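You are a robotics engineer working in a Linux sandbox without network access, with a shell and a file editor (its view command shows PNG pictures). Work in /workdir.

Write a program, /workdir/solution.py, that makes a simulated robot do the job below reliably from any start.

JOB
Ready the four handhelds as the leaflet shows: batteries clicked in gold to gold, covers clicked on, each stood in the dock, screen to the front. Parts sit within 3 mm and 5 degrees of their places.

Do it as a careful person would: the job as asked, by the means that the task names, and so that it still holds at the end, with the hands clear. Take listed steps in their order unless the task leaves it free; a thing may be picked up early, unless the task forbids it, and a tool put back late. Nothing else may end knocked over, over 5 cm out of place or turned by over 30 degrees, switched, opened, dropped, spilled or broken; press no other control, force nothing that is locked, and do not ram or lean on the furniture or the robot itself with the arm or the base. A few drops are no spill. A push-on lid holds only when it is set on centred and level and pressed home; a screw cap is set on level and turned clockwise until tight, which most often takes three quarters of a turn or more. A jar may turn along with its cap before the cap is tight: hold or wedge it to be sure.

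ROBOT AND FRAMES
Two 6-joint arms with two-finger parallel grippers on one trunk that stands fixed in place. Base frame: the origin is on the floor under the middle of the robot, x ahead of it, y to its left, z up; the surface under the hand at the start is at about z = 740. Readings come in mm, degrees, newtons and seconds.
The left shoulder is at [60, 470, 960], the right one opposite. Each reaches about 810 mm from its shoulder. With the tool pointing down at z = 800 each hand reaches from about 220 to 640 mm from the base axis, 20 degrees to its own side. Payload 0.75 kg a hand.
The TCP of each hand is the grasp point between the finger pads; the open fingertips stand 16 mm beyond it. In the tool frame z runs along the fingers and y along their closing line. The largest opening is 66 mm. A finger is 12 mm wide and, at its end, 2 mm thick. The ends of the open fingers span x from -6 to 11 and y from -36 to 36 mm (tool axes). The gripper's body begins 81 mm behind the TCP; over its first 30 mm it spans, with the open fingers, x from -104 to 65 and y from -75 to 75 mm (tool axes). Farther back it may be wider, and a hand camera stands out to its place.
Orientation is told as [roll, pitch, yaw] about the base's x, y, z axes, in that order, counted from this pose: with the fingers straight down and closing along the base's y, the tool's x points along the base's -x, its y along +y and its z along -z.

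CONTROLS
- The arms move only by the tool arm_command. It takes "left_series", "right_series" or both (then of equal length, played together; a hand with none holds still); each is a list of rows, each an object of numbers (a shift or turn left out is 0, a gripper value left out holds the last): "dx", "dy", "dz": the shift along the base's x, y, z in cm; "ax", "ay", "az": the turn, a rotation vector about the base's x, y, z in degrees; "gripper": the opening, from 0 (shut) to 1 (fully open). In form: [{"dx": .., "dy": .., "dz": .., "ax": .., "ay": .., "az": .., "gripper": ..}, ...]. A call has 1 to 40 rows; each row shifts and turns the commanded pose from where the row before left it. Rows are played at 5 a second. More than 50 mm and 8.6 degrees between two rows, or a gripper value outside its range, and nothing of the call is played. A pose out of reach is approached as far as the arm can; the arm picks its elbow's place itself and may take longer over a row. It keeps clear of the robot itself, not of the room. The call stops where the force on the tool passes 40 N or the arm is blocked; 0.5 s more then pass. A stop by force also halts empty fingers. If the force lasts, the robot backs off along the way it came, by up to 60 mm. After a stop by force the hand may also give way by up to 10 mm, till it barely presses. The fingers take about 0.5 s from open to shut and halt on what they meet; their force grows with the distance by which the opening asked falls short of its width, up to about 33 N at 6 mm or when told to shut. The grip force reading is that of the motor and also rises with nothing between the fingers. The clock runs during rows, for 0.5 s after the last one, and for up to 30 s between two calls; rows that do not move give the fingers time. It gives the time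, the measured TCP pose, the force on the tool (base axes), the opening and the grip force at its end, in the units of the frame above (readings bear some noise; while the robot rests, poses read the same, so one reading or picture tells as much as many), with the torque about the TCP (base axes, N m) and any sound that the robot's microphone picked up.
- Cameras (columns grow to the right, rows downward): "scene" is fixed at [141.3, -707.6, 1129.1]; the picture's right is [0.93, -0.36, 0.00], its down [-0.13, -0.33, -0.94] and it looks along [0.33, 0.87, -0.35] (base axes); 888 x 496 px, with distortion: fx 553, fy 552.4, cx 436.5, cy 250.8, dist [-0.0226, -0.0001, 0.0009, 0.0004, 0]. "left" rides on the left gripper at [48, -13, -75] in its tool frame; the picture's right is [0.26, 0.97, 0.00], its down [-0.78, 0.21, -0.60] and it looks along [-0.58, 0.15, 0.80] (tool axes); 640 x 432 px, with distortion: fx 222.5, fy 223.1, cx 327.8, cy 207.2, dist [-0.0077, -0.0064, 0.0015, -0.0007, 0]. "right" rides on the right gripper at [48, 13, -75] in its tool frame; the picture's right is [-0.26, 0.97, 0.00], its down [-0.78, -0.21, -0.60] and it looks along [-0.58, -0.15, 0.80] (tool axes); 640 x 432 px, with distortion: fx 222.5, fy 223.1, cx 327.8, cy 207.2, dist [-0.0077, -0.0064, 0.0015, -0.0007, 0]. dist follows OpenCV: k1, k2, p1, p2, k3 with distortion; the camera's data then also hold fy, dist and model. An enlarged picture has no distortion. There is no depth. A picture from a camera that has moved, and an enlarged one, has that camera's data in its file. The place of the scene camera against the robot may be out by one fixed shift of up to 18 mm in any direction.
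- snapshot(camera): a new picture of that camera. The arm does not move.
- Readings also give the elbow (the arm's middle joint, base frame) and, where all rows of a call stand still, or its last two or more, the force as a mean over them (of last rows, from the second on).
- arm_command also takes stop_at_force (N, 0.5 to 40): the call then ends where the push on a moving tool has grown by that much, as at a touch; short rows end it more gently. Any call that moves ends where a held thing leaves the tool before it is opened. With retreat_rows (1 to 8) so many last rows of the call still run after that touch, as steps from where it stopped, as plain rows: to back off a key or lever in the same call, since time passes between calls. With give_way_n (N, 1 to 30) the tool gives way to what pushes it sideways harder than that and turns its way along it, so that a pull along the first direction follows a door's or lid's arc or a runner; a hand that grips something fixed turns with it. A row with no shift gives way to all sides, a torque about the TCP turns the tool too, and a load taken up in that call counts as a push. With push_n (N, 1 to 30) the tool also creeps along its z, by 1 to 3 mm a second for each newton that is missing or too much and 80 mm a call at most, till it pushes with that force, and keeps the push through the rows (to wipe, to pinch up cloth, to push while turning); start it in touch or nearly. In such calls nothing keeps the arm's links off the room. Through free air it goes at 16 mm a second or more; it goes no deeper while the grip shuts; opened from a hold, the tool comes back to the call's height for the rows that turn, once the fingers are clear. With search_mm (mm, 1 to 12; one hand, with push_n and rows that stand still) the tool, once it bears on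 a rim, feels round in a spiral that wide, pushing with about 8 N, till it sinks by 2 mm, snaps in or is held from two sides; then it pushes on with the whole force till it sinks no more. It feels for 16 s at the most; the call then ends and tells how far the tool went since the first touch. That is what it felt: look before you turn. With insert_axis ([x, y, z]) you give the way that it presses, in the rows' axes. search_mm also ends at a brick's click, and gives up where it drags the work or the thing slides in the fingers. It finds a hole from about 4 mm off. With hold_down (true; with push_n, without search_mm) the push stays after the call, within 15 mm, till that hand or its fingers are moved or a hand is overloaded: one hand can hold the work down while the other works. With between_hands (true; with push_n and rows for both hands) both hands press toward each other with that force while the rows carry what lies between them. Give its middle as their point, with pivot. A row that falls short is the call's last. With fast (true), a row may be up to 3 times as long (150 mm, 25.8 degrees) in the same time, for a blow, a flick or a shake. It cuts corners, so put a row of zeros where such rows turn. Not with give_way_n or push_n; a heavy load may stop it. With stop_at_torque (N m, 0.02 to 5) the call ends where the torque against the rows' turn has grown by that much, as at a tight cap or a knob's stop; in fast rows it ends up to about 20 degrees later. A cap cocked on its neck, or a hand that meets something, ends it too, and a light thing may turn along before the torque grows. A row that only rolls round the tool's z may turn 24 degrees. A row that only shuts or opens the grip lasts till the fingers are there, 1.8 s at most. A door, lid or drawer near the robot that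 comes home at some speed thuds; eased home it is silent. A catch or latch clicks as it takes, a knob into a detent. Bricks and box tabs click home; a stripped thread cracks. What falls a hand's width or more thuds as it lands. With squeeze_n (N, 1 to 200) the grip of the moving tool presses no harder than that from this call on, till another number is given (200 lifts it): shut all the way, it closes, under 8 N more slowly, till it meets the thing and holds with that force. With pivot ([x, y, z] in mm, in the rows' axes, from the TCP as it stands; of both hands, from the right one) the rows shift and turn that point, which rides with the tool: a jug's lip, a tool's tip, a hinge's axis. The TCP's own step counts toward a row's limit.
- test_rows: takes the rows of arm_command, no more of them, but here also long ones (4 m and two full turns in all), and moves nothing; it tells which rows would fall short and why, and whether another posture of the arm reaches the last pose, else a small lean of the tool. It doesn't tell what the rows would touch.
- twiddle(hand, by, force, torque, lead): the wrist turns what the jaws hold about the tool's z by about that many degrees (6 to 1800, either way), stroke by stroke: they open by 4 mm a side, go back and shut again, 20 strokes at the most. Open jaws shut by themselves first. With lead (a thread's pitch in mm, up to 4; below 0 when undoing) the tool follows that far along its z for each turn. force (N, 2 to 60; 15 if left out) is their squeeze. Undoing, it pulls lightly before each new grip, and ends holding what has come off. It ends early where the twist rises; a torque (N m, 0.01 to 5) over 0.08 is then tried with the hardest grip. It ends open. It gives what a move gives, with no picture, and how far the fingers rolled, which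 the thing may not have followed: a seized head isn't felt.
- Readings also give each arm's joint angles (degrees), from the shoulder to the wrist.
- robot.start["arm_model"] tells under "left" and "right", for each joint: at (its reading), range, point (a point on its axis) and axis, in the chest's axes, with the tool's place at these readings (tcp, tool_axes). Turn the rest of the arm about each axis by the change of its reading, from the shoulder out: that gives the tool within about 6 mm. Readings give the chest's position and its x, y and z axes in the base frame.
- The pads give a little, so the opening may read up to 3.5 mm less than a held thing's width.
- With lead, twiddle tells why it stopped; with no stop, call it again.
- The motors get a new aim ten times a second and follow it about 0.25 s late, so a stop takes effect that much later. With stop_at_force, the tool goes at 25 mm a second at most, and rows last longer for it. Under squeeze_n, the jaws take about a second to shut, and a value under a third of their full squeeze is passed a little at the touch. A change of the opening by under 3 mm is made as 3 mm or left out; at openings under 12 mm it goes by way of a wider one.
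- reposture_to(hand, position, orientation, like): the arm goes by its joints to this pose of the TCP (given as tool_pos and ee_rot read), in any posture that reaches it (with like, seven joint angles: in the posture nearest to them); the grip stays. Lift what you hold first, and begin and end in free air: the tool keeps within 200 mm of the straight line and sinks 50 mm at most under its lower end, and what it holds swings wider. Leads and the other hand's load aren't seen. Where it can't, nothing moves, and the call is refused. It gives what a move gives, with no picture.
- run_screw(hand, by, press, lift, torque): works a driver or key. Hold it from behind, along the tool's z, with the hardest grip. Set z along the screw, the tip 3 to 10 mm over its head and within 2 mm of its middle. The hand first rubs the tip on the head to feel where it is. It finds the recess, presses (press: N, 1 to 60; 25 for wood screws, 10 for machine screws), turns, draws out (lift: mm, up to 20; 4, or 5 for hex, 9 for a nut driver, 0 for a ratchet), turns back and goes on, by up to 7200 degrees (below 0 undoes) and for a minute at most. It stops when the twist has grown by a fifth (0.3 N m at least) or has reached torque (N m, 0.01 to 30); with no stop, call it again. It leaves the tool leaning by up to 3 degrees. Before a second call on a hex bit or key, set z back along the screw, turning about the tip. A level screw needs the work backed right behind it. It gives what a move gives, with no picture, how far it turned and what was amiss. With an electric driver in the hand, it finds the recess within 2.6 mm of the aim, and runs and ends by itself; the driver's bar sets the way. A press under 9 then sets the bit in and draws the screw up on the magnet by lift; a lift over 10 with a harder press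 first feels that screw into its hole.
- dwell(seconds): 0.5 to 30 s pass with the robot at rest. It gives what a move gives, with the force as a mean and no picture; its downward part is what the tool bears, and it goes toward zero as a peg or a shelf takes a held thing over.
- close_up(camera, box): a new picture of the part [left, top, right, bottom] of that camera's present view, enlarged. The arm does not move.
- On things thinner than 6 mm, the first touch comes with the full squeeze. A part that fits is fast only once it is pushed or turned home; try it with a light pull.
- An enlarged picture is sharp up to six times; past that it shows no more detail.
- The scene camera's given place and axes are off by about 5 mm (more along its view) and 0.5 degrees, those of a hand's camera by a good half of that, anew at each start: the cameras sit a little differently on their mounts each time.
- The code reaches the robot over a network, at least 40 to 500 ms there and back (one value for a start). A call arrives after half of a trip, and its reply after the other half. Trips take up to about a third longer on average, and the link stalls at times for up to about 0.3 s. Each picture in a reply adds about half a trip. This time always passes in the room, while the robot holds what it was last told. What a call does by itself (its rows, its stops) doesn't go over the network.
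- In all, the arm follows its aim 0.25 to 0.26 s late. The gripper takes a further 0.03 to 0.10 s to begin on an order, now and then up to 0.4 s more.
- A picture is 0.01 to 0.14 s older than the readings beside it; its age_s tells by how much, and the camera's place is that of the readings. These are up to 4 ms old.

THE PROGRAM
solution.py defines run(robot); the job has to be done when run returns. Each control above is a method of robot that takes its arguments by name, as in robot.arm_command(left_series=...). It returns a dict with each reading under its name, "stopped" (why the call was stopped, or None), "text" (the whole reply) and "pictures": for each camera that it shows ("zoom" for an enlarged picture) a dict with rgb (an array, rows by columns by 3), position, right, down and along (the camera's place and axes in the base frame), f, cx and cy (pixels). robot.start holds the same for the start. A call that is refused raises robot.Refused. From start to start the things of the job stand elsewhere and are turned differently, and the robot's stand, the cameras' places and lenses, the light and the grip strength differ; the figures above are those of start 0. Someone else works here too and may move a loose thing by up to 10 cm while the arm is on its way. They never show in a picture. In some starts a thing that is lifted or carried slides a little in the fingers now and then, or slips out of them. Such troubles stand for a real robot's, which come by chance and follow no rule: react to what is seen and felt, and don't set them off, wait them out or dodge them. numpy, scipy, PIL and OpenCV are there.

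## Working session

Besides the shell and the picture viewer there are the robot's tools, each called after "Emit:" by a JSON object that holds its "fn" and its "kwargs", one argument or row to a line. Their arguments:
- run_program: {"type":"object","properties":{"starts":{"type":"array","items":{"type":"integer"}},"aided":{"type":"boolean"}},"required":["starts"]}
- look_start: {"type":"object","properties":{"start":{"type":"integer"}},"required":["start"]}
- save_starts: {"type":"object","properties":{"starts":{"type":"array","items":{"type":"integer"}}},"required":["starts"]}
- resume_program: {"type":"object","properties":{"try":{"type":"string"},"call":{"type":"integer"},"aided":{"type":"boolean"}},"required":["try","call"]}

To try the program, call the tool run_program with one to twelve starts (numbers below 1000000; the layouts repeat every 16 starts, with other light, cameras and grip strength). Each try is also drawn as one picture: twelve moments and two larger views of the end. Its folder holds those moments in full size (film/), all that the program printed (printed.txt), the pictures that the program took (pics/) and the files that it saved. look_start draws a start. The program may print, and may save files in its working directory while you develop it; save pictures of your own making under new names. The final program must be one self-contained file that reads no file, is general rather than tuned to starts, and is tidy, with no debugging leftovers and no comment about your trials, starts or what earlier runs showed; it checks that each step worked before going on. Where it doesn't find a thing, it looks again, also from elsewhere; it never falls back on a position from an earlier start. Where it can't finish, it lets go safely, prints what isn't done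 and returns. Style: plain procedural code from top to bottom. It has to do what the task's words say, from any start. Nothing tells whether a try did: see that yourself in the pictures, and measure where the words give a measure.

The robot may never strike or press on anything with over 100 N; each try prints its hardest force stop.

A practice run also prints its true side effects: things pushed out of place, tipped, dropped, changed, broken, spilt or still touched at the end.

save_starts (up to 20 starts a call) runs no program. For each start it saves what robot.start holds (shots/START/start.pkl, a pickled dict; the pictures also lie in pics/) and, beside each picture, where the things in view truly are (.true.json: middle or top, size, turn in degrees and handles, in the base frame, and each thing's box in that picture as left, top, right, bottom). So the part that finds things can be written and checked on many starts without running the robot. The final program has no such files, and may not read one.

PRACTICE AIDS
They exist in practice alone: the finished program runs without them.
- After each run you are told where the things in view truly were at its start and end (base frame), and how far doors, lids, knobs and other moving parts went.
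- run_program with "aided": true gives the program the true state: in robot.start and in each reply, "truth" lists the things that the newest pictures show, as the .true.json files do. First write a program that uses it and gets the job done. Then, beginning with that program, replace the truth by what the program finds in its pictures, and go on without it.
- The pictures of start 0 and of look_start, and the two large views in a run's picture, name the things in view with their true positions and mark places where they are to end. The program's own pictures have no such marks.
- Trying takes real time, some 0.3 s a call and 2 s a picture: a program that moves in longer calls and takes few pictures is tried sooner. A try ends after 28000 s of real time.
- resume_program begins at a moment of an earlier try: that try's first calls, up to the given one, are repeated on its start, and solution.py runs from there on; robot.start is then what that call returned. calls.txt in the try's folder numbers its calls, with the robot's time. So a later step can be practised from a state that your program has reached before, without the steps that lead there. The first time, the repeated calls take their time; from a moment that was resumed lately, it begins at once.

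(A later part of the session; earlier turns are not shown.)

View /workdir/runs/041_start208/film.png

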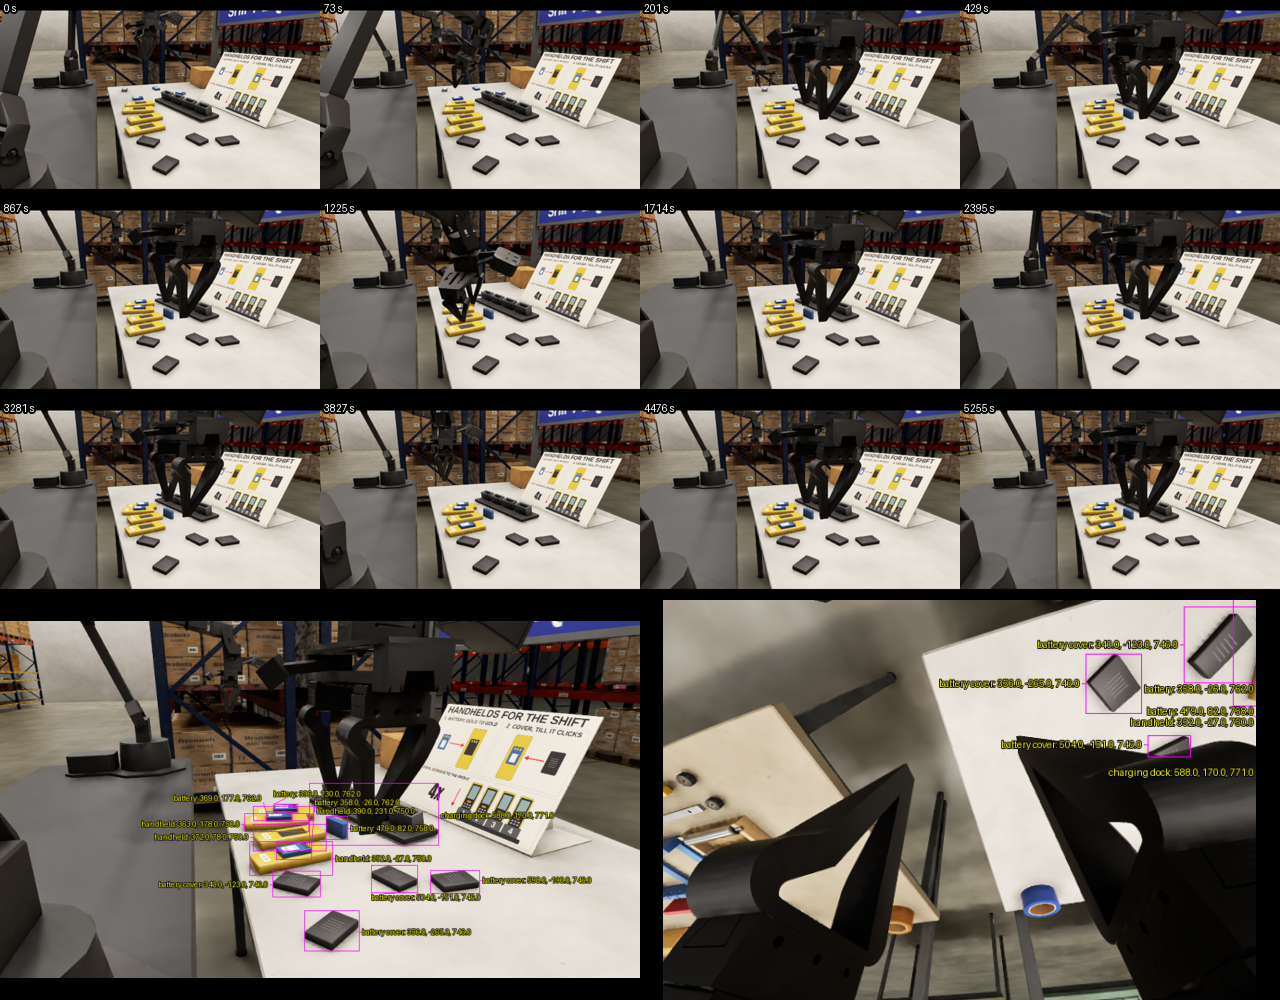

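```bash
cd /workdir && sed -n 66,135p runs/041_start208/trace.txt | cut -c1-200 | sed 's/  */ /g'
```

```text
DROP battery row 14 at [508.3 128.9 874.6]
Looking the table over again: dropped battery.
withdraw @190 t=273
survey @194 t=282
found in 54s [0, 0, 0, 0]
 dock [] None False [592.2 168.7 749. ] [ 0. 0. 107.1] true [588.0, 170.0, 771.0] yaw 107.0 tilt 0
 handheld ['battery'] None False [392.6 276.2 750. ] [ 0. 0. -90.3] true [389.0, 277.0, 750.0] yaw -90.0 tilt 0
 handheld ['battery'] None False [369.4 190.4 750. ] [ 0. 0. -98.3] true [366.0, 190.0, 750.0] yaw -98.0 tilt 0
 handheld [] None False [375.1 76. 750. ] [ 0. 0. -81.2] true [372.0, 78.0, 750.0] yaw -81.0 tilt 0
 handheld [] None False [353.9 -28.6 750. ] [ 0. 0. -79.9] true [351.0, -26.0, 750.0] yaw -80.0 tilt 0
 battery [] None False [691.5 437.8 747. ] [180. 0. 35.2] true [681.0, 438.0, 747.0] yaw -147.0 tilt 0
 cover [] None False [ 358.2 -268.3 746.2] [ 0. 0. 127.2] true [356.0, -265.0, 746.0] yaw -53.0 tilt 0
 cover [] None False [ 507.3 -153.9 746.2] [ 0. 0. 20.5] true [504.0, -151.0, 746.0] yaw -159.0 tilt 0
 cover [] None False [ 342.2 -124.8 746.2] [ 0. 0. 47.9] true [340.0, -123.0, 746.0] yaw 48.0 tilt 0
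 cover [] None False [ 602. -193.3 746.2] [ 0. 0. 89.1] true [598.0, -190.0, 746.0] yaw -91.0 tilt 0
 battery [] None True [678.4 433.9 760.1] [177.9 10.7 31.4] true [681.0, 438.0, 747.0] yaw -147.0 tilt 0
drag @240 t=350 left battery[678.4 433.9 760.1] [ -4.4 -7.7 -19.9] [-0. 36. 60.] 
 see #245 battery [] 30/0.68 moved [ 9.8 -1.8 7. ] [ 0.1 -0. -1.3] at [684.7 439.6 751.3] [178.2 10.7 32.7] true [681.0, 438.0, 747.0] yaw -147.0 tilt 0
 approach @253 2 True [-1.1 -0.8 -0.1 -0.2 0.4 -0.1] F [-10.1 -1.4 3.3]
 press @256 7 [ 1.3 -1. -0.6] F [-11.9 -0.8 8.1] False
 see #269 battery [] 52/0.81 moved [-2.2 -0.5 2.4] [-0.5 -0.6 0.1] at [562.6 438.8 744.6] [179.5 0.6 32.9] true [560.0, 437.0, 747.0] yaw -147.0 tilt 0
turn_over @269 t=424 left [ 0. 10. -12.5] [-0. 0. 90.] [ 0. -12. 13.8] [180. 10. 90.] battery[562.6 438.8 744.6]
pick @269 t=424 left battery[562.6 438.8 744.6] [ 0. 10. -12.5] [-0. 0. 90.]
 see #273 battery [] 75/0.91 moved [ 0.2 -0.4 -2.9] [ 0.2 0.1 -0. ] at [562.6 439.2 747.5] [179.7 0.5 32.9] true [560.0, 437.0, 747.0] yaw -147.0 tilt 0
 approach @280 22 True [ 0.1 0.8 0.6 0.1 -0.1 0.2] F [ 2.4 -1. 2.3]
 see #282 battery [] 75/0.91 moved [-0. -0. -0.3] [0.1 0.1 0. ] at [562.6 439.2 747.8] [179.8 0.4 32.9] true [560.0, 437.0, 747.0] yaw -147.0 tilt 0
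 approach @287 0 True [ 1.7 1.1 0.9 0. -0.5 0. ] F [-4.2 0.7 2.5]
 see #291 battery [] 62/0.90 moved [ 1.2 -0.6 0.7] [ 0.6 1.1 -1. ] at [558.8 440.8 774.2] [-178.8 0.2 33.8] true [556.0, 438.0, 774.0] yaw -146.0 tilt 1
hand_over @291 t=449 left [ 0. -12. 13.8] [180. 10. 90.]
 see #296 battery [] 53/0.43 50/0.41 moved [ 0.2 -4.7 4.1] [-2.5 -4.9 1.3] at [391.7 0.1 919.8] [90. -0.8 0. ] true [390.0, -1.0, 919.0] yaw 179.0 tilt 92
Looking the table over again: the battery is not where it was.
withdraw @296 t=462
set_down @298 t=468 left 
 approach @305 2 True [-2.6 0.2 -0.3 -0. 0.7 0. ] F [-11.3 1.2 2.4]
 press @307 6 [-0.2 -0.1 1.8] F [-2.1 0.7 6.4] False
survey @310 t=484
found in 54s [0, 0, 0, 0]
 dock [] None False [594.2 168.8 749. ] [ 0. 0. 106.9] true [588.0, 170.0, 771.0] yaw 107.0 tilt 0
 handheld ['battery'] None False [392.8 277. 750. ] [ 0. 0. -90.] true [389.0, 277.0, 750.0] yaw -90.0 tilt 0
 handheld ['battery'] None False [369.8 190.1 750. ] [ 0. 0. -98.3] true [366.0, 190.0, 750.0] yaw -98.0 tilt 0
 handheld [] None False [375.5 76. 750. ] [ 0. 0. -81.2] true [372.0, 78.0, 750.0] yaw -81.0 tilt 0
 handheld [] None False [354.3 -29. 750. ] [ 0. 0. -80.] true [351.0, -26.0, 750.0] yaw -80.0 tilt 0
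 battery [] None False [566.8 438.6 747. ] [180. 0. 32.8] true [558.0, 437.0, 747.0] yaw -147.0 tilt 0
 cover [] None False [ 358.2 -268.4 746.2] [ 0. 0. 127.3] true [356.0, -265.0, 746.0] yaw -53.0 tilt 0
 cover [] None False [ 508.1 -154.9 746.2] [ 0. 0. 20.6] true [504.0, -151.0, 746.0] yaw -159.0 tilt 0
 cover [] None False [ 342.3 -124.6 746.2] [ 0. 0. 47.9] true [340.0, -123.0, 746.0] yaw 48.0 tilt 0
 cover [] None False [ 601.8 -193.3 746.2] [ 0. 0. 89.2] true [598.0, -190.0, 746.0] yaw -91.0 tilt 0
 battery [] None True [397.1 277.1 769.1] [ 1. 1.1 -90.4] true [395.0, 277.0, 762.0] yaw -90.0 tilt 0
move_part @355 t=555 left [ 0. 3. 16.] [-180. 0. -90.] battery[397.1 277.1 769.1] handheld[375.5 76. 750. ] [ 0. 6. 12.] [0. 0. 0.]
pick @355 t=555 left battery[397.1 277.1 769.1] [ 0. 3. 16.] [-180. 0. -90.]
 see #360 battery [] 0/0.00 0/0.00 moved [-1. 0.5 -5. ] [-2.1 -3. 0.2] at [397.1 277.1 769.1] [ 1. 1.1 -90.4] true [395.0, 277.0, 762.0] yaw -90.0 tilt 0
Looking the table over again: the battery is not where it was.
withdraw @360 t=595
survey @361 t=598
found in 56s [0, 0, 0, 0]
 dock [] None False [594.4 169.1 749. ] [ 0. 0. 106.8] true [588.0, 170.0, 771.0] yaw 107.0 tilt 0
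 handheld ['battery'] None False [393.1 276.5 750. ] [ 0. 0. -90.3] true [389.0, 277.0, 750.0] yaw -90.0 tilt 0
 handheld ['battery'] None False [369.5 190.2 750. ] [ 0. 0. -98.3] true [366.0, 190.0, 750.0] yaw -98.0 tilt 0
 handheld [] None False [375.4 76.1 750. ] [ 0. 0. -81.3] true [372.0, 78.0, 750.0] yaw -81.0 tilt 0
 handheld [] None False [354.1 -28.9 750. ] [ 0. 0. -79.9] true [351.0, -26.0, 750.0] yaw -80.0 tilt 0
 battery [] None False [566.3 438.5 747. ] [180. 0. 32.7] true [558.0, 437.0, 747.0] yaw -147.0 tilt 0
 cover [] None False [ 359.5 -267.8 746.2] [ 0. 0. 127.2] true [356.0, -265.0, 746.0] yaw -53.0 tilt 0
 cover [] None False [ 508. -154.9 746.2] [ 0. 0. 20.5] true [504.0, -151.0, 746.0] yaw -159.0 tilt 0
 cover [] None False [ 342.4 -124.9 746.2] [ 0. 0. 48.] true [340.0, -123.0, 746.0] yaw 48.0 tilt 0
 cover [] None False [ 601.4 -193.9 746.2] [ 0. 0. 89.2] true [598.0, -190.0, 746.0] yaw -91.0 tilt 0
 battery [] None True [399.8 282.4 769.6] [179.7 -16.4 89.5] true [395.0, 277.0, 762.0] yaw -90.0 tilt 0
turn_over @406 t=666 left [ 0. 10. -12.5] [-0. 0. 90.] [ 0. -12. 13.8] [180. 10. 90.] battery[399.8 282.4 769.6]
pick @406 t=666 left battery[399.8 282.4 769.6] [ 0. 10. -12.5] [-0. 0. 90.]
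 see #411 battery [] 0/0.00 0/0.00 moved [-12.7 -12.4 19.6] [12. 1.8 -0.1] at [399.8 282.4 769.6] [179.7 -16.4 89.5] true [395.0, 277.0, 762.0] yaw -90.0 tilt 0
Looking the table over again: the battery is not where it was.
```

```bash
cd /workdir && sed -n 355,452p runs/041_start193/trace.txt | cut -c1-200 | sed 's/  */ /g'
```

```text
pick @1118 t=1712 right battery[331.1 -31.4 747.5] [ 0. -10. -12.5] [ 0. 0. -90.]
 see #1122 battery [] 64/1.00 moved [-0. 0.7 -0.3] [-0.2 0.2 -0.1] at [331.8 -31.4 747.8] [179.9 0.3 92. ] true [336.0, -32.0, 747.0] yaw 92.0 tilt 180
 approach @1129 22 True [-1. -1.7 0.7 -0.3 0.3 -0. ] F [-1.2 -2.7 2.3]
 see #1131 battery [] 64/1.00 moved [-0.2 -0.3 -0. ] [0. 0.1 0. ] at [331.5 -31.6 747.8] [180. 0.2 92. ] true [336.0, -32.0, 747.0] yaw 92.0 tilt 180
 approach @1137 0 True [-1.2 -0.6 -0.8 -0.1 0.2 0.1] F [ 0. -0.2 2.2]
 see #1141 battery [] 51/1.00 moved [-1.5 0.5 0. ] [ 0. -0.2 -0.7] at [331.1 -35.6 774.8] [-179.8 0.9 92.7] true [326.0, -36.0, 774.0] yaw 93.0 tilt 179
hand_over @1141 t=1738 right [ 0. 12. 13.8] [-180. 10. -90.]
 >> 1142 None ['heard: thud']
DROP battery row 14 at [255.4 9.8 937.9]
Looking the table over again: dropped battery.
withdraw @1143 t=1744
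survey @1147 t=1751
found in 42s [0, 0, 1, 0]
 dock [] None False [497.2 -12.8 749. ] [ 0. 0. -97.5] true [492.0, -13.0, 771.0] yaw -98.0 tilt 0
 handheld ['battery', 'cover'] 0 False [532.4 117.2 836.4] [104. 0.2 81.4] true [524.0, 116.0, 838.0] yaw 82.0 tilt 105
 handheld ['battery', 'cover'] 3 False [ 497. -146.4 836.9] [104.7 -0.2 83.1] true [489.0, -146.0, 838.0] yaw 82.0 tilt 105
 handheld ['battery', 'cover'] None False [269.8 70.9 750. ] [ 0. 0. -96.3] true [268.0, 67.0, 750.0] yaw -97.0 tilt 0
 handheld [] None False [ 315.3 -140.3 750. ] [ 0. 0. -91.] true [310.0, -139.0, 750.0] yaw -91.0 tilt 0
 cover [] None False [ 302.4 -205.9 746.2] [180. 0. -74.] true [297.0, -206.0, 746.0] yaw 106.0 tilt 180
found in 86s [0, 0, 0, 0]
 dock [] None False [497.2 -12.8 749. ] [ 0. 0. -97.5] true [492.0, -13.0, 771.0] yaw -98.0 tilt 0
 handheld ['battery', 'cover'] 3 False [ 494.8 -144.7 838.2] [105.2 0.2 81.6] true [489.0, -146.0, 838.0] yaw 82.0 tilt 105
 handheld ['battery', 'cover'] 0 False [532.4 117.2 836.4] [104. 0.2 81.4] true [524.0, 116.0, 838.0] yaw 82.0 tilt 105
 handheld [] None False [ 314.1 -140.5 750. ] [ 0. 0. -90.7] true [310.0, -139.0, 750.0] yaw -91.0 tilt 0
 handheld ['battery', 'cover'] None False [270. 70.6 750. ] [ 0. 0. -96.4] true [268.0, 67.0, 750.0] yaw -97.0 tilt 0
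 cover [] None False [ 302.4 -205.9 746.2] [180. 0. -74.] true [297.0, -206.0, 746.0] yaw 106.0 tilt 180
 battery [] None True [281.8 99.9 785.8] [-174.7 26.4 -70.8] true [279.0, 86.0, 791.0] yaw -107.0 tilt 90
turn_over @1239 t=1920 left [ 0. 10. -12.5] [-0. 0. 90.] [ 0. -12. 13.8] [180. 10. 90.] battery[281.8 99.9 785.8]
pick @1239 t=1920 left battery[281.8 99.9 785.8] [ 0. 10. -12.5] [-0. 0. 90.]
 see #1244 battery [] 28/0.50 25/0.60 moved [15.4 -6.2 -8.9] [ 2.5 4. -8.3] at [281.8 99.9 785.8] [-174.7 26.4 -70.8] true [279.0, 86.0, 791.0] yaw -107.0 tilt 90
Looking the table over again: the battery is not where it was.
withdraw @1244 t=1961
survey @1245 t=1965
found in 43s [0, 0, 1, 0]
 dock [] None False [497. -13.1 749. ] [ 0. 0. -97.4] true [492.0, -13.0, 771.0] yaw -98.0 tilt 0
 handheld ['battery', 'cover'] 0 False [532.7 117.2 836.3] [104.2 0.2 81.5] true [524.0, 116.0, 838.0] yaw 82.0 tilt 105
 handheld ['battery', 'cover'] 3 False [ 496.9 -146.5 836.6] [104.7 -0.2 83.2] true [489.0, -146.0, 838.0] yaw 82.0 tilt 105
 handheld ['battery', 'cover'] None False [269.8 70.5 750. ] [ 0. 0. -96.3] true [268.0, 67.0, 750.0] yaw -97.0 tilt 0
 handheld [] None False [ 314.8 -139.5 750. ] [ 0. 0. -90.8] true [310.0, -139.0, 750.0] yaw -91.0 tilt 0
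 cover [] None False [ 302.3 -205.8 746.2] [180. 0. -74.] true [297.0, -206.0, 746.0] yaw 106.0 tilt 180
found in 68s [0, 0, 0, 0]
 dock [] None False [497. -13.1 749. ] [ 0. 0. -97.4] true [492.0, -13.0, 771.0] yaw -98.0 tilt 0
 handheld ['battery', 'cover'] 3 False [ 496.9 -146.5 836.6] [104.7 -0.2 83.2] true [489.0, -146.0, 838.0] yaw 82.0 tilt 105
 handheld ['battery', 'cover'] 0 False [532.7 117.2 836.3] [104.2 0.2 81.5] true [524.0, 116.0, 838.0] yaw 82.0 tilt 105
 handheld [] None False [ 314.3 -140.1 750. ] [ 0. 0. -90.7] true [310.0, -139.0, 750.0] yaw -91.0 tilt 0
 handheld ['battery', 'cover'] None False [269.8 70.5 750. ] [ 0. 0. -96.3] true [268.0, 67.0, 750.0] yaw -97.0 tilt 0
 battery [] None True [281.1 102.8 784.1] [-174.3 25.9 -70.8] true [279.0, 86.0, 791.0] yaw -107.0 tilt 90
 cover [] None False [ 302.3 -205.8 746.2] [180. 0. -74.] true [297.0, -206.0, 746.0] yaw 106.0 tilt 180
turn_over @1336 t=2132 left [ 0. 10. -12.5] [-0. 0. 90.] [ 0. -12. 13.8] [180. 10. 90.] battery[281.1 102.8 784.1]
pick @1336 t=2132 left battery[281.1 102.8 784.1] [ 0. 10. -12.5] [-0. 0. 90.]
 see #1341 battery [] 25/0.49 27/0.61 moved [17.6 -7.2 -6.2] [ 2.9 6.3 -8.3] at [281.1 102.8 784.1] [-174.3 25.9 -70.8] true [279.0, 86.0, 791.0] yaw -107.0 tilt 90
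Looking the table over again: the battery is not where it was.
withdraw @1341 t=2173
survey @1342 t=2177
found in 45s [0, 0, 1, 0]
 dock [] None False [497.2 -13.2 749. ] [ 0. 0. -97.5] true [492.0, -13.0, 771.0] yaw -98.0 tilt 0
 handheld ['battery', 'cover'] 0 False [532.5 116.9 836.2] [104.2 0.2 81.4] true [524.0, 116.0, 838.0] yaw 82.0 tilt 105
 handheld ['battery', 'cover'] 3 False [ 497. -146.7 836.8] [104.6 -0.2 83.2] true [489.0, -146.0, 838.0] yaw 82.0 tilt 105
 handheld ['battery', 'cover'] None False [270. 70.7 750. ] [ 0. 0. -96.2] true [268.0, 67.0, 750.0] yaw -97.0 tilt 0
 handheld [] None False [ 315.4 -140.4 750. ] [ 0. 0. -91.] true [310.0, -139.0, 750.0] yaw -91.0 tilt 0
 cover [] None False [ 302.4 -206. 746.2] [180. 0. -74.] true [297.0, -206.0, 746.0] yaw 106.0 tilt 180
found in 78s [0, 0, 0, 0]
 dock [] None False [497.2 -13.2 749. ] [ 0. 0. -97.5] true [492.0, -13.0, 771.0] yaw -98.0 tilt 0
 handheld ['battery', 'cover'] 3 False [ 499.7 -147.7 834.9] [105. -0.1 83.3] true [489.0, -146.0, 838.0] yaw 82.0 tilt 105
 handheld ['battery', 'cover'] 0 False [532.5 116.9 836.2] [104.2 0.2 81.4] true [524.0, 116.0, 838.0] yaw 82.0 tilt 105
 handheld [] None False [ 314.1 -140.1 750. ] [ 0. 0. -90.8] true [310.0, -139.0, 750.0] yaw -91.0 tilt 0
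 handheld ['battery', 'cover'] None False [270. 70.7 750. ] [ 0. 0. -96.2] true [268.0, 67.0, 750.0] yaw -97.0 tilt 0
 battery [] None True [280.3 105.1 782.7] [-174.4 25.7 -71.1] true [279.0, 86.0, 791.0] yaw -107.0 tilt 90
 cover [] None False [ 302.4 -206. 746.2] [180. 0. -74.] true [297.0, -206.0, 746.0] yaw 106.0 tilt 180
turn_over @1433 t=2344 left [ 0. 10. -12.5] [-0. 0. 90.] [ 0. -12. 13.8] [180. 10. 90.] battery[280.3 105.1 782.7]
pick @1433 t=2344 left battery[280.3 105.1 782.7] [ 0. 10. -12.5] [-0. 0. 90.]
 see #1438 battery [] 23/0.47 22/0.63 moved [ 19.2 -14.1 -7.3] [ 1.3 8. -9. ] at [280.3 105.1 782.7] [-174.4 25.7 -71.1] true [279.0, 86.0, 791.0] yaw -107.0 tilt 90
Looking the table over again: the battery is not where it was.
withdraw @1438 t=2385
survey @1439 t=2389
found in 41s [0, 0, 1, 0]
 dock [] None False [497.2 -12.8 749. ] [ 0. 0. -97.4] true [492.0, -13.0, 771.0] yaw -98.0 tilt 0
 handheld ['battery', 'cover'] 0 False [532.6 117. 836.4] [104.1 0.2 81.5] true [524.0, 116.0, 838.0] yaw 82.0 tilt 105
 handheld ['battery', 'cover'] 3 False [ 497.3 -146.3 836.8] [104.6 -0.2 83.2] true [489.0, -146.0, 838.0] yaw 82.0 tilt 105
 handheld ['battery', 'cover'] None False [269.5 70.7 750. ] [ 0. 0. -96.3] true [268.0, 67.0, 750.0] yaw -97.0 tilt 0
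 handheld [] None False [ 315.8 -140.3 750. ] [ 0. 0. -91.] true [310.0, -139.0, 750.0] yaw -91.0 tilt 0
 cover [] None False [ 302.3 -205.9 746.2] [180. 0. -74.] true [297.0, -206.0, 746.0] yaw 106.0 tilt 180
found in 100s [0, 0, 1, 0]
 dock [] None False [497.2 -12.8 749. ] [ 0. 0. -97.4] true [492.0, -13.0, 771.0] yaw -98.0 tilt 0
 handheld ['battery', 'cover'] 3 False [ 497.3 -146.3 836.8] [104.6 -0.2 83.2] true [489.0, -146.0, 838.0] yaw 82.0 tilt 105
 handheld ['battery', 'cover'] 0 False [532.6 117. 836.4] [104.1 0.2 81.5] true [524.0, 116.0, 838.0] yaw 82.0 tilt 105
 handheld [] None False [ 314.3 -140.3 750. ] [ 0. 0. -90.7] true [310.0, -139.0, 750.0] yaw -91.0 tilt 0
 handheld ['battery', 'cover'] None False [269.5 70.7 750. ] [ 0. 0. -96.3] true [268.0, 67.0, 750.0] yaw -97.0 tilt 0
 cover [] None False [ 302.3 -205.9 746.2] [180. 0. -74.] true [297.0, -206.0, 746.0] yaw 106.0 tilt 180
move_handheld @1530 t=2558 left [ 0. -0.6 12.6] [180. 12. 90.] [ 0. 47. -12.3] [ -0. -10. 90.] handheld[269.5 70.7 750. ] 
pick @1530 t=2558 left handheld[269.5 70.7 750. ] [ 0. -0.6 12.6] [180. 12. 90.]
 see #1535 handheld ['battery', 'cover'] 207/0.73 moved [3. 2.3 1. ] [-0.3 -0.5 -0.5] at [271.5 67.4 751. ] [ -0.3 -0.5 -96.7] true [268.0, 67.0, 750.0] yaw -97.0 tilt 0
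 approach @1543 22 True [-0.6 -0.4 -0.1 0. 0.1 -0.1] F [ 0.9 -0.9 2.3]
 see #1545 handheld ['battery', 'cover'] 155/0.62 154/0.61 moved [-0.3 -0.1 -0.4] [0.1 0.2 0.1] at [271.5 67.4 751. ] [ -0.3 -0.5 -96.7] true [268.0, 67.0, 750.0] yaw -97.0 tilt 0
Looking the table over again: the handheld is not where it was.
withdraw @1545 t=2610
survey @1547 t=2618
found in 43s [0, 0, 1, 0]
```

```bash
cd /workdir && sed -n '142,215p;326,372p;450,470p' runs/041_start198/trace.txt | grep -v "approach\|dock \[" | cut -c1-200 | sed 's/  */ /g'
```

```text
DROP battery row 10 at [326.4 -4.9 813.7]
Looking the table over again: dropped battery.
withdraw @418 t=615
survey @422 t=622
found in 48s [0, 0, 0, 0]
 handheld ['battery'] None False [326.9 202.5 750. ] [ 0. 0. -111.8] true [330.0, 203.0, 750.0] yaw -112.0 tilt 0
 handheld [] None False [ 343.9 -111.9 750. ] [ 0. 0. -90.7] true [346.0, -112.0, 750.0] yaw -91.0 tilt 0
 handheld ['battery'] None False [303.7 57.5 750. ] [ 0. 0. -88.6] true [305.0, 57.0, 750.0] yaw -89.0 tilt 0
 handheld [] None False [345.3 -35.9 750. ] [ 0. 0. -90.4] true [347.0, -36.0, 750.0] yaw -91.0 tilt 0
 battery [] None False [251.7 326.9 747. ] [ 0. 0. 13.4] true [256.0, 326.0, 747.0] yaw 13.0 tilt 0
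 cover [] None False [ 374.8 -219.5 746.2] [ 0. 0. 86.5] true [377.0, -218.0, 746.0] yaw -94.0 tilt 0
 cover [] None False [ 309. -327.5 746.2] [ 0. 0. 105.7] true [312.0, -324.0, 746.0] yaw -75.0 tilt 0
 cover [] None False [ 279.5 -227.2 746.2] [ 0. 0. 94.3] true [283.0, -225.0, 746.0] yaw 94.0 tilt 0
 cover [] None False [ 476.7 -210.5 746.2] [ 0. 0. 124.2] true [478.0, -209.0, 746.0] yaw -56.0 tilt 0
 battery [] None True [329.9 207.5 771.5] [ -2. 1.3 -113.3] true [336.0, 200.0, 762.0] yaw -112.0 tilt 0
move_part @468 t=680 left [ 0. 1. 17.3] [-180. 10. -90.] battery[329.9 207.5 771.5] handheld[345.3 -35.9 750. ] [ 0. 6. 12.] [0. 0. 0.]
pick @468 t=680 left battery[329.9 207.5 771.5] [ 0. 1. 17.3] [-180. 10. -90.]
 see #473 battery [] 58/0.48 45/0.37 moved [ 5.9 4.7 -0. ] [ 4.2 -7.7 0.5] at [329.9 207.5 771.5] [ -2. 1.3 -113.3] true [336.0, 200.0, 762.0] yaw -112.0 tilt 0
Looking the table over again: the battery is not where it was.
withdraw @473 t=720
survey @474 t=722
found in 46s [0, 0, 0, 0]
 handheld ['battery'] None False [326.9 202.8 750. ] [ 0. 0. -111.8] true [330.0, 203.0, 750.0] yaw -112.0 tilt 0
 handheld [] None False [ 344. -112. 750.] [ 0. 0. -90.6] true [346.0, -112.0, 750.0] yaw -91.0 tilt 0
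 handheld ['battery'] None False [303.8 57.5 750. ] [ 0. 0. -88.5] true [305.0, 57.0, 750.0] yaw -89.0 tilt 0
 handheld [] None False [345.4 -36. 750. ] [ 0. 0. -90.4] true [347.0, -36.0, 750.0] yaw -91.0 tilt 0
 battery [] None False [251.8 326.9 747. ] [ 0. 0. 13.2] true [256.0, 326.0, 747.0] yaw 13.0 tilt 0
 cover [] None False [ 308.3 -326.5 746.2] [ 0. 0. 105.7] true [312.0, -324.0, 746.0] yaw -75.0 tilt 0
 cover [] None False [ 375.2 -219.6 746.2] [ 0. 0. 86.5] true [377.0, -218.0, 746.0] yaw -94.0 tilt 0
 cover [] None False [ 279.9 -227.2 746.2] [ 0. 0. 94.2] true [283.0, -225.0, 746.0] yaw 94.0 tilt 0
 cover [] None False [ 476.5 -210.5 746.2] [ 0. 0. 124.1] true [478.0, -209.0, 746.0] yaw -56.0 tilt 0
 battery [] None True [332.7 15.4 750.3] [-176.8 -20. 90.3] true [332.0, 13.0, 756.0] yaw -89.0 tilt 143
move_part @519 t=780 left [ 0. -11. 17.3] [-180. 10. -90.] battery[251.8 326.9 747. ] handheld[345.4 -36. 750. ] [ 0. 6. 12.] [0. 0. 0.]
pick @519 t=780 left battery[251.8 326.9 747. ] [ 0. -11. 17.3] [-180. 10. -90.]
 see #524 battery [] 116/0.95 moved [-0. 0.5 -0. ] [-0.1 -0. 0.2] at [251.7 327.3 747. ] [-0.1 -0. 13.5] true [256.0, 326.0, 747.0] yaw 13.0 tilt 0
 see #532 battery [] 116/0.95 moved [-0.3 0.3 -0.4] [0.1 0. 0. ] at [251.4 327.6 746.5] [-0. 0. 13.5] true [256.0, 326.0, 747.0] yaw 13.0 tilt 0
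 see #542 battery [] 103/0.94 moved [-0.3 1.2 0.2] [0.1 0.3 0.4] at [249. 331.3 778.7] [ 0.6 0.7 13.7] true [254.0, 330.0, 779.0] yaw 13.0 tilt 1
DROP battery row 3 at [305.1 240.9 818.9]
Looking the table over again: dropped battery.
withdraw @544 t=840
survey @548 t=848
found in 35s [0, 0, 0, 0]
 handheld ['battery'] None False [326.8 202.5 750. ] [ 0. 0. -111.8] true [330.0, 203.0, 750.0] yaw -112.0 tilt 0
 handheld [] None False [ 344. -112. 750.] [ 0. 0. -90.6] true [346.0, -112.0, 750.0] yaw -91.0 tilt 0
 handheld ['battery'] None False [303.7 57.4 750. ] [ 0. 0. -88.5] true [305.0, 57.0, 750.0] yaw -89.0 tilt 0
 handheld [] None False [345.4 -36.1 750. ] [ 0. 0. -90.3] true [347.0, -36.0, 750.0] yaw -91.0 tilt 0
 battery [] None False [272.1 295.8 747. ] [ 0. 0. -10.9] true [277.0, 295.0, 747.0] yaw -11.0 tilt 0
 battery [] None True [333.3 15. 751.4] [-177.3 -20.7 90.3] true [332.0, 13.0, 756.0] yaw -89.0 tilt 143
 cover [] None False [ 375. -219.2 746.2] [ 0. 0. 86.5] true [377.0, -218.0, 746.0] yaw -94.0 tilt 0
 cover [] None False [ 308.3 -326. 746.2] [ 0. 0. 105.6] true [312.0, -324.0, 746.0] yaw -75.0 tilt 0
 cover [] None False [ 279.7 -226.9 746.2] [ 0. 0. 94.2] true [283.0, -225.0, 746.0] yaw 94.0 tilt 0
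 cover [] None False [ 476.6 -210.1 746.2] [ 0. 0. 124.1] true [478.0, -209.0, 746.0] yaw -56.0 tilt 0
move_part @594 t=906 left [ 0. -3. 16.] [180. 0. 90.] battery[272.1 295.8 747. ] handheld[345.4 -36.1 750. ] [ 0. 6. 12.] [0. 0. 0.]
pick @594 t=906 left battery[272.1 295.8 747. ] [ 0. -3. 16.] [180. 0. 90.]
 see #599 battery [] 114/0.93 moved [1.4 1. 0.1] [ 0.2 -0.3 0.2] at [273.7 296.5 747.1] [ 0.2 -0.3 -10.7] true [277.0, 295.0, 747.0] yaw -11.0 tilt 0
 see #607 battery [] 115/0.94 moved [-0.4 0. -0.2] [-0. -0.1 -0. ] at [273.2 296.6 746.9] [ 0.2 -0.4 -10.7] true [277.0, 295.0, 747.0] yaw -11.0 tilt 0
 see #617 battery [] 24/0.46 51/0.69 moved [ 0.4 -0.5 -22.7] [-21.8 -0.8 -0.2] at [269.7 298.3 778.9] [ 0.4 0.5 -10.9] true [273.0, 297.0, 747.0] yaw -12.0 tilt 0
Looking the table over again: the battery is not where it was.
withdraw @617 t=961
 >> 618 stopped in row 1 (left hand): the held thing left the tool; the commanded pose is now the measured one []
survey @621 t=969
found in 38s [0, 0, 0, 0]
 handheld ['battery'] None False [326.8 202.5 750. ] [ 0. 0. -111.8] true [330.0, 203.0, 750.0] yaw -112.0 tilt 0
 handheld [] None False [ 343.8 -112. 750. ] [ 0. 0. -90.7] true [346.0, -112.0, 750.0] yaw -91.0 tilt 0
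 handheld ['battery'] None False [303.7 57.5 750. ] [ 0. 0. -88.6] true [305.0, 57.0, 750.0] yaw -89.0 tilt 0
 handheld [] None False [345.3 -35.9 750. ] [ 0. 0. -90.5] true [347.0, -36.0, 750.0] yaw -91.0 tilt 0
 see #1013 cover [] 141/1.00 moved [ 0.4 0.1 -0.1] [ 0.2 -0.2 0.2] at [ 318.9 -302.5 778.7] [ 1.2 0.4 97. ] true [323.0, -302.0, 778.0] yaw -83.0 tilt 1
DROP cover row 9 at [ 370.7 -156. 826.1]
Looking the table over again: dropped cover.
withdraw @1015 t=1547
survey @1019 t=1554
found in 50s [0, 0, 0, 1]
 handheld ['battery'] None False [327.1 202.6 750. ] [ 0. 0. -111.8] true [330.0, 203.0, 750.0] yaw -112.0 tilt 0
 handheld ['battery', 'cover'] None False [346.8 -35.3 750. ] [ 0. 0. -90.5] true [349.0, -35.0, 750.0] yaw -91.0 tilt 0
 handheld ['battery'] None False [303.9 57.7 750. ] [ 0. 0. -88.6] true [305.0, 57.0, 750.0] yaw -89.0 tilt 0
 handheld [] None False [ 343.8 -111.8 750. ] [ 0. 0. -90.7] true [346.0, -112.0, 750.0] yaw -91.0 tilt 0
 battery [] None True [332.2 13.2 754.5] [-177.4 -22.1 90.4] true [332.0, 13.0, 756.0] yaw -89.0 tilt 143
 cover [] None False [ 294.2 -210.3 746.2] [ 0. 0. 96.9] true [296.0, -209.0, 746.0] yaw 97.0 tilt 0
 cover [] None True [ 291.3 -206.4 755.9] [ 6.7 6.5 95. ] true [296.0, -209.0, 746.0] yaw 97.0 tilt 0
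found in 101s [0, 0, 0, 0]
 handheld ['battery'] None False [327.3 203.3 750. ] [ 0. 0. -111.9] true [330.0, 203.0, 750.0] yaw -112.0 tilt 0
 handheld ['battery', 'cover'] None False [344.9 -34.4 750. ] [ 0. 0. -90.2] true [349.0, -35.0, 750.0] yaw -91.0 tilt 0
 handheld ['battery'] None False [303.9 57.7 750. ] [ 0. 0. -88.6] true [305.0, 57.0, 750.0] yaw -89.0 tilt 0
 handheld [] None False [ 342.5 -112.6 750. ] [ 0. 0. -90.7] true [346.0, -112.0, 750.0] yaw -91.0 tilt 0
 battery [] None True [328.2 14.2 753.5] [-177.9 -22.1 90.1] true [332.0, 13.0, 756.0] yaw -89.0 tilt 143
 cover [] None False [ 294.2 -210.3 746.2] [ 0. 0. 96.9] true [296.0, -209.0, 746.0] yaw 97.0 tilt 0
 cover [] None True [ 292.6 -207.1 757.2] [-8.4 -5. 97.2] true [296.0, -209.0, 746.0] yaw 97.0 tilt 0
 cover [] None True [348.8 -29. 773.3] [ 5.2 7.9 86.6] true [355.0, -35.0, 766.0] yaw 89.0 tilt 0
move_part @1111 t=1707 left [ 0. 4.9 12.6] [-180. -10. -90.] cover[348.8 -29. 773.3] handheld[327.3 203.3 750. ] [ 0. 6. 16.3] [0. 0. 0.]
pick @1111 t=1707 left cover[348.8 -29. 773.3] [ 0. 4.9 12.6] [-180. -10. -90.]
 see #1116 cover [] 0/0.00 0/0.00 moved [-4.6 -4.4 -7.3] [-6.3 -6.9 3.6] at [348.8 -29. 773.3] [ 5.2 7.9 86.6] true [355.0, -35.0, 766.0] yaw 89.0 tilt 0
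Looking the table over again: the cover is not where it was.
withdraw @1116 t=1749
survey @1117 t=1755
found in 66s [0, 0, 0, 1]
 handheld ['battery'] None False [326.9 202.3 750. ] [ 0. 0. -111.8] true [330.0, 203.0, 750.0] yaw -112.0 tilt 0
 handheld ['battery', 'cover'] None False [347. -35.3 750. ] [ 0. 0. -90.4] true [349.0, -35.0, 750.0] yaw -91.0 tilt 0
 handheld ['battery'] None False [304. 57.6 750. ] [ 0. 0. -88.5] true [305.0, 57.0, 750.0] yaw -89.0 tilt 0
 handheld [] None False [ 344.1 -111.8 750. ] [ 0. 0. -90.7] true [346.0, -112.0, 750.0] yaw -91.0 tilt 0
 cover [] None False [ 293.1 -210. 746.2] [ 0. 0. 97.1] true [296.0, -209.0, 746.0] yaw 97.0 tilt 0
 battery [] None True [329.7 208.5 772.7] [ -1.9 1.4 -113.2] true [336.0, 200.0, 762.0] yaw -112.0 tilt 0
 cover [] None True [ 290.6 -213.4 758.4] [ -7. -6.9 -84.1] true [296.0, -209.0, 746.0] yaw 97.0 tilt 0
found in 107s [0, 0, 0, 0]
 handheld ['battery'] None False [327.4 203.3 750. ] [ 0. 0. -111.8] true [330.0, 203.0, 750.0] yaw -112.0 tilt 0
 handheld ['battery', 'cover'] None False [344.9 -34.2 750. ] [ 0. 0. -90.2] true [349.0, -35.0, 750.0] yaw -91.0 tilt 0
 handheld ['battery'] None False [304. 57.6 750. ] [ 0. 0. -88.5] true [305.0, 57.0, 750.0] yaw -89.0 tilt 0
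 handheld [] None False [ 342.4 -112.8 750. ] [ 0. 0. -90.7] true [346.0, -112.0, 750.0] yaw -91.0 tilt 0
 battery [] None True [327.6 14.2 754. ] [-178.3 -22.5 90.4] true [332.0, 13.0, 756.0] yaw -89.0 tilt 143
withdraw @1424 t=2157
survey @1425 t=2170
found in 47s [0, 0, 0, 2]
 handheld ['battery', 'cover'] 3 False [525.8 -89.8 837.7] [105.1 -0.7 77.9] true [529.0, -89.0, 838.0] yaw 77.0 tilt 105
 handheld ['battery', 'cover'] None False [347. -35.5 750. ] [ 0. 0. -90.4] true [349.0, -35.0, 750.0] yaw -91.0 tilt 0
 handheld ['battery'] None False [303.8 57.4 750. ] [ 0. 0. -88.5] true [305.0, 57.0, 750.0] yaw -89.0 tilt 0
 handheld [] None False [ 342.7 -113. 750. ] [ 0. 0. -90.5] true [346.0, -112.0, 750.0] yaw -91.0 tilt 0
 battery [] None True [332. 13. 754.8] [-178.5 -22.7 90.7] true [332.0, 13.0, 756.0] yaw -89.0 tilt 143
found in 128s [0, 0, 0, 1]
 handheld ['battery', 'cover'] 3 False [525.8 -89.8 837.7] [105.1 -0.7 77.9] true [529.0, -89.0, 838.0] yaw 77.0 tilt 105
 handheld ['battery', 'cover'] None False [345. -33.9 750. ] [ 0. 0. -90.2] true [349.0, -35.0, 750.0] yaw -91.0 tilt 0
 handheld ['battery'] None False [303.8 57.4 750. ] [ 0. 0. -88.5] true [305.0, 57.0, 750.0] yaw -89.0 tilt 0
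 handheld [] None False [ 342.6 -112.8 750. ] [ 0. 0. -90.7] true [346.0, -112.0, 750.0] yaw -91.0 tilt 0
 battery [] None True [331.6 12.4 755.9] [178.5 22.6 -88.9] true [332.0, 13.0, 756.0] yaw -89.0 tilt 143
 cover [] None True [347.5 -30.4 775.2] [-2.9 -6.5 90.2] true [355.0, -35.0, 766.0] yaw 89.0 tilt 0
withdraw @1516 t=2322
Not done: 1 of the handhelds have no battery clicked in.
Not done: 2 of the handhelds have no cover clicked in.
Not done: 3 of the handhelds do not stand in the dock.
```

```bash
cd /workdir && sed -n '157,186p;275,292p;305,316p;335,346p;405,440p;572,586p' runs/041_start200/trace.txt | grep -v "approach\|dock \[\| cover \[" | cut -c1-200 | sed 's/  */ /g'
```

```text
DROP battery row 6 at [249.6 176.9 842.2]
Looking the table over again: dropped battery.
withdraw @473 t=755
survey @477 t=761
found in 34s [0, 0, 0, 0]
 handheld ['battery'] None False [302.4 230.5 750. ] [ 0. 0. -96.7] true [300.0, 231.0, 750.0] yaw -97.0 tilt 0
 handheld ['battery'] None False [274.4 89.2 750. ] [ 0. 0. -70.] true [272.0, 91.0, 750.0] yaw -70.0 tilt 0
 handheld [] None False [315.9 -37.4 750. ] [ 0. 0. -87.9] true [312.0, -35.0, 750.0] yaw -88.0 tilt 0
 handheld [] None False [ 267.2 -145.9 750. ] [ 0. 0. -86.9] true [264.0, -143.0, 750.0] yaw -87.0 tilt 0
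 battery [] None False [207.2 373. 747. ] [-180. 0. -142.4] true [205.0, 376.0, 747.0] yaw 37.0 tilt 0
 battery [] None False [258.5 188.1 747. ] [-180. 0. -168.8] true [260.0, 179.0, 757.0] yaw 7.0 tilt 159
turn_over @523 t=824 left [ 0. -12. -13.8] [ 0. -10. -90.] [ 0. 12. 13.8] [-180. 10. -90.] battery[258.5 188.1 747. ]
pick @523 t=824 left battery[258.5 188.1 747. ] [ 0. -12. -13.8] [ 0. -10. -90.]
 see #528 battery [] 36/0.64 moved [-1.7 -8.3 -2.3] [-0. -0.2 3.9] at [261.8 180.3 749.3] [ 180. 0.2 -172.7] true [260.0, 179.0, 757.0] yaw 7.0 tilt 159
 see #536 battery [] 32/0.60 moved [-0. 1.3 -0.6] [-0. -0.1 0.5] at [261.7 181.6 750. ] [ 179.9 0.4 -173.2] true [260.0, 179.0, 757.0] yaw 7.0 tilt 159
 see #546 battery [] 47/0.94 moved [ 0.3 -1.5 -6.8] [-18. -1.4 -1. ] at [259.2 182.8 786.9] [ 161.2 1.4 -172.1] true [258.0, 182.0, 787.0] yaw 7.0 tilt 158
hand_over @546 t=883 left [ 0. 12. 13.8] [-180. 10. -90.]
 see #551 battery [] 66/0.54 67/0.55 moved [-1.2 12.1 8.9] [1.8 3.4 1. ] at [327.2 -58.5 905.3] [-87.6 0.8 178.8] true [324.0, -52.0, 920.0] yaw -2.0 tilt 88
 see #560 battery [] 59/0.48 66/0.54 moved [ 0.1 0.4 -1.3] [-0.8 0. -0.3] at [327.7 -58.5 905. ] [-87.6 0.7 178.9] true [324.0, -52.0, 919.0] yaw -2.0 tilt 87
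Looking the table over again: the battery is not where it was.
withdraw @560 t=904
set_down @562 t=909 left 
 press @867 7 [-1.7 0.3 1.7] F [-3.3 0.7 12.1] False
 see #877 battery [] 58/0.91 moved [-0.4 1.1 -0.3] [0.1 0.2 0.3] at [275.2 417.3 747.3] [-179.9 -0.2 -143.1] true [274.0, 417.0, 747.0] yaw 37.0 tilt 0
turn_over @877 t=1409 left [ 0. -12. -13.8] [ 0. -10. -90.] [ 0. 12. 13.8] [-180. 10. -90.] battery[275.2 417.3 747.3]
pick @877 t=1409 left battery[275.2 417.3 747.3] [ 0. -12. -13.8] [ 0. -10. -90.]
 see #881 battery [] 58/0.91 moved [0.8 0. 0.7] [-0.2 -0.1 0.1] at [274.5 416.8 746.6] [ 179.9 -0.1 -143.3] true [274.0, 417.0, 747.0] yaw 37.0 tilt 0
 see #889 battery [] 58/0.91 moved [-0.1 0.4 -0.2] [-0.1 -0. -0.1] at [274.4 417.2 746.8] [ 179.9 -0.1 -143.2] true [274.0, 417.0, 747.0] yaw 37.0 tilt 0
 see #899 battery [] 45/0.88 moved [0.3 0.7 0.3] [-0.4 -0.2 -0.1] at [270.1 418.6 779.9] [ 178.9 -0.3 -143. ] true [270.0, 419.0, 780.0] yaw 37.0 tilt 1
hand_over @899 t=1433 left [ 0. 12. 13.8] [-180. 10. -90.]
 see #904 battery [] 63/0.52 61/0.50 moved [-0.8 -1.5 3.6] [2.5 0.9 0.2] at [332.3 -0.5 918.5] [ -88.3 -0.2 -180. ] true [329.0, 3.0, 917.0] yaw 0.0 tilt 90
 see #913 battery [] 60/0.49 62/0.51 moved [-0.1 0.3 -0.8] [-0.3 -0.1 -0.1] at [332.2 -1.3 918.5] [-88.2 -0.1 179.9] true [329.0, 3.0, 917.0] yaw 0.0 tilt 90
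Looking the table over again: the battery is not where it was.
withdraw @913 t=1453
set_down @915 t=1458 left 
turn_over @972 t=1540 left [ 0. -12. -13.8] [ 0. -10. -90.] [ 0. 12. 13.8] [-180. 10. -90.] battery[275.1 418.3 747. ]
pick @972 t=1540 left battery[275.1 418.3 747. ] [ 0. -12. -13.8] [ 0. -10. -90.]
 see #977 battery [] 58/0.91 moved [1.6 2.5 0.4] [-0.1 -0.1 0. ] at [272.3 419.3 746.6] [ 179.9 0.1 -143.8] true [272.0, 419.0, 747.0] yaw 36.0 tilt 0
 see #986 battery [] 57/0.89 moved [ 0.1 0.3 -0.3] [-0.1 -0. 0. ] at [272. 419.5 746.9] [ 179.8 0.1 -143.8] true [272.0, 419.0, 747.0] yaw 36.0 tilt 0
 see #995 battery [] 46/0.88 moved [0.3 0.8 0.2] [-0.3 -0.1 0.2] at [268. 421.5 779.9] [ 178.8 -0.1 -143.9] true [268.0, 422.0, 780.0] yaw 36.0 tilt 1
hand_over @995 t=1599 left [ 0. 12. 13.8] [-180. 10. -90.]
 see #1000 battery [] 58/0.48 63/0.52 moved [-0.7 -1.7 3.5] [ 1.8 1.4 -0.2] at [330. 2.2 916.7] [-90.3 0.3 179.9] true [327.0, 3.0, 917.0] yaw 0.0 tilt 90
Looking the table over again: the battery is not where it was.
withdraw @1000 t=1611
 see #1072 battery [] 58/0.91 moved [0. 0.6 0.1] [-0. -0. 0.1] at [271.1 419.7 746.6] [ 179.8 0.1 -144.1] true [271.0, 420.0, 747.0] yaw 36.0 tilt 0
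 see #1082 battery [] 45/0.88 moved [ 0.7 0.7 -0.1] [-0.4 0.1 0.3] at [267.2 420.7 780.3] [ 179. -0.1 -144.1] true [267.0, 421.0, 781.0] yaw 36.0 tilt 1
hand_over @1082 t=1756 left [ 0. 12. 13.8] [-180. 10. -90.]
 see #1087 battery [] 62/0.51 63/0.52 moved [-0.6 -1.5 3.4] [ 2.7 0.2 -0. ] at [330.5 -0.8 918.5] [-88.3 0.1 180. ] true [327.0, 3.0, 917.0] yaw 0.0 tilt 90
 see #1095 battery [] 62/0.51 63/0.52 moved [ 0.3 0.1 -0.9] [-0.4 -0.1 -0.4] at [330.2 -0.3 918.2] [-88.5 -0.2 180. ] true [327.0, 3.0, 917.0] yaw 0.0 tilt 90
 see #1110 battery [] 47/0.44 46/0.43 moved [0. 0.3 0.6] [-1.9 -0.2 -0.3] at [329.7 0.5 916.8] [ -88.6 -0.1 -179.9] true [327.0, 4.0, 916.0] yaw 0.0 tilt 90
Looking the table over again: the battery is not where it was.
withdraw @1110 t=1792
move_part @1324 t=2134 right [ 0. 3. 16.] [-180. 0. -90.] battery[320.8 -37.3 777.5] handheld[ 267. -145.6 750. ] [ 0. 6. 12.] [0. 0. 0.]
pick @1324 t=2134 right battery[320.8 -37.3 777.5] [ 0. 3. 16.] [-180. 0. -90.]
 see #1329 battery [] 116/0.95 moved [ 1.5 -1.4 -1. ] [-0.5 -0.5 -0.3] at [322.3 -38.6 776.5] [ 0. -0.6 1.8] true [317.0, -38.0, 762.0] yaw -88.0 tilt 0
 see #1339 battery [] 116/0.95 moved [-0.1 -0.1 -0. ] [-0.1 -0. 0. ] at [322.2 -38.7 776.5] [-0.1 -0.6 1.8] true [317.0, -38.0, 762.0] yaw -88.0 tilt 0
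 see #1348 battery [] 104/0.95 moved [ 0.1 0.1 -0.1] [-0. 0.3 -0. ] at [320.7 -41.1 802.3] [-1.1 0.3 1.8] true [317.0, -38.0, 802.0] yaw 2.0 tilt 1
DROP battery row 6 at [ 291.6 -105. 816. ]
Looking the table over again: dropped battery.
withdraw @1350 t=2167
survey @1354 t=2174
found in 30s [0, 0, 0, 0]
 handheld ['battery'] None False [302.3 230.7 750. ] [ 0. 0. -96.7] true [300.0, 231.0, 750.0] yaw -97.0 tilt 0
 handheld ['battery'] None False [274.5 89.1 750. ] [ 0. 0. -69.9] true [272.0, 91.0, 750.0] yaw -70.0 tilt 0
 handheld ['battery'] None False [314.5 -40. 750. ] [ 0. 0. -87.8] true [311.0, -38.0, 750.0] yaw -88.0 tilt 0
 handheld [] None False [ 265.3 -149.7 750. ] [ 0. 0. -87.4] true [264.0, -144.0, 750.0] yaw -87.0 tilt 0
 battery [] None False [291.8 -89.4 747. ] [ 0. 0. -86.8] true [289.0, -86.0, 747.0] yaw -86.0 tilt 0
move_part @1400 t=2237 right [ 0. 3. 12.5] [-180. 0. -90.] cover[ 396.1 -366.5 746.2] handheld[314.5 -40. 750. ] [ 0. 6. 16.3] [0. 0. 0.]
pick @1400 t=2237 right cover[ 396.1 -366.5 746.2] [ 0. 3. 12.5] [-180. 0. -90.]
fit_part @1423 t=2295 right cover[320.4 -40.5 814.4] handheld[314.5 -40. 750. ] [ 0. 6. 16.3] [0. 0. 0.]
 see #1425 handheld ['battery'] 53/0.83 moved [0.8 0.4 2.1] [-0. -0.1 -0.2] at [314.9 -40.8 752.1] [ -0. -0.1 -88. ] true [311.0, -38.0, 750.0] yaw -88.0 tilt 0
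 see #1433 handheld ['battery'] 45/0.83 moved [ 0.5 -0.1 -0.5] [ 0.1 0. -0.2] at [314.8 -41.3 751.7] [ 0.1 -0.1 -88.2] true [311.0, -38.0, 750.0] yaw -88.0 tilt 0
withdraw @1822 t=2762
survey @1824 t=2775
found in 32s [0, 0, 0, 0]
 handheld ['battery', 'cover'] 2 False [490.8 -55.9 837.1] [104.4 -0.4 86.4] true [486.0, -52.0, 838.0] yaw 85.0 tilt 105
 handheld ['battery', 'cover'] 3 False [ 483.6 -142.6 837.2] [104.2 0. 85.4] true [478.0, -139.0, 838.0] yaw 85.0 tilt 105
 handheld ['battery', 'cover'] None False [314. -41.2 750. ] [ 0. 0. -88.] true [311.0, -39.0, 750.0] yaw -88.0 tilt 0
 handheld [] None False [ 267. -146.6 750. ] [ 0. 0. -87.1] true [264.0, -144.0, 750.0] yaw -87.0 tilt 0
 battery [] None False [291.9 -89.7 747. ] [ 0. 0. -86.6] true [289.0, -86.0, 747.0] yaw -86.0 tilt 0
withdraw @1869 t=2836
Not done: 1 of the handhelds have no battery clicked in.
Not done: 1 of the handhelds have no cover clicked in.
Not done: 2 of the handhelds do not stand in the dock.
```

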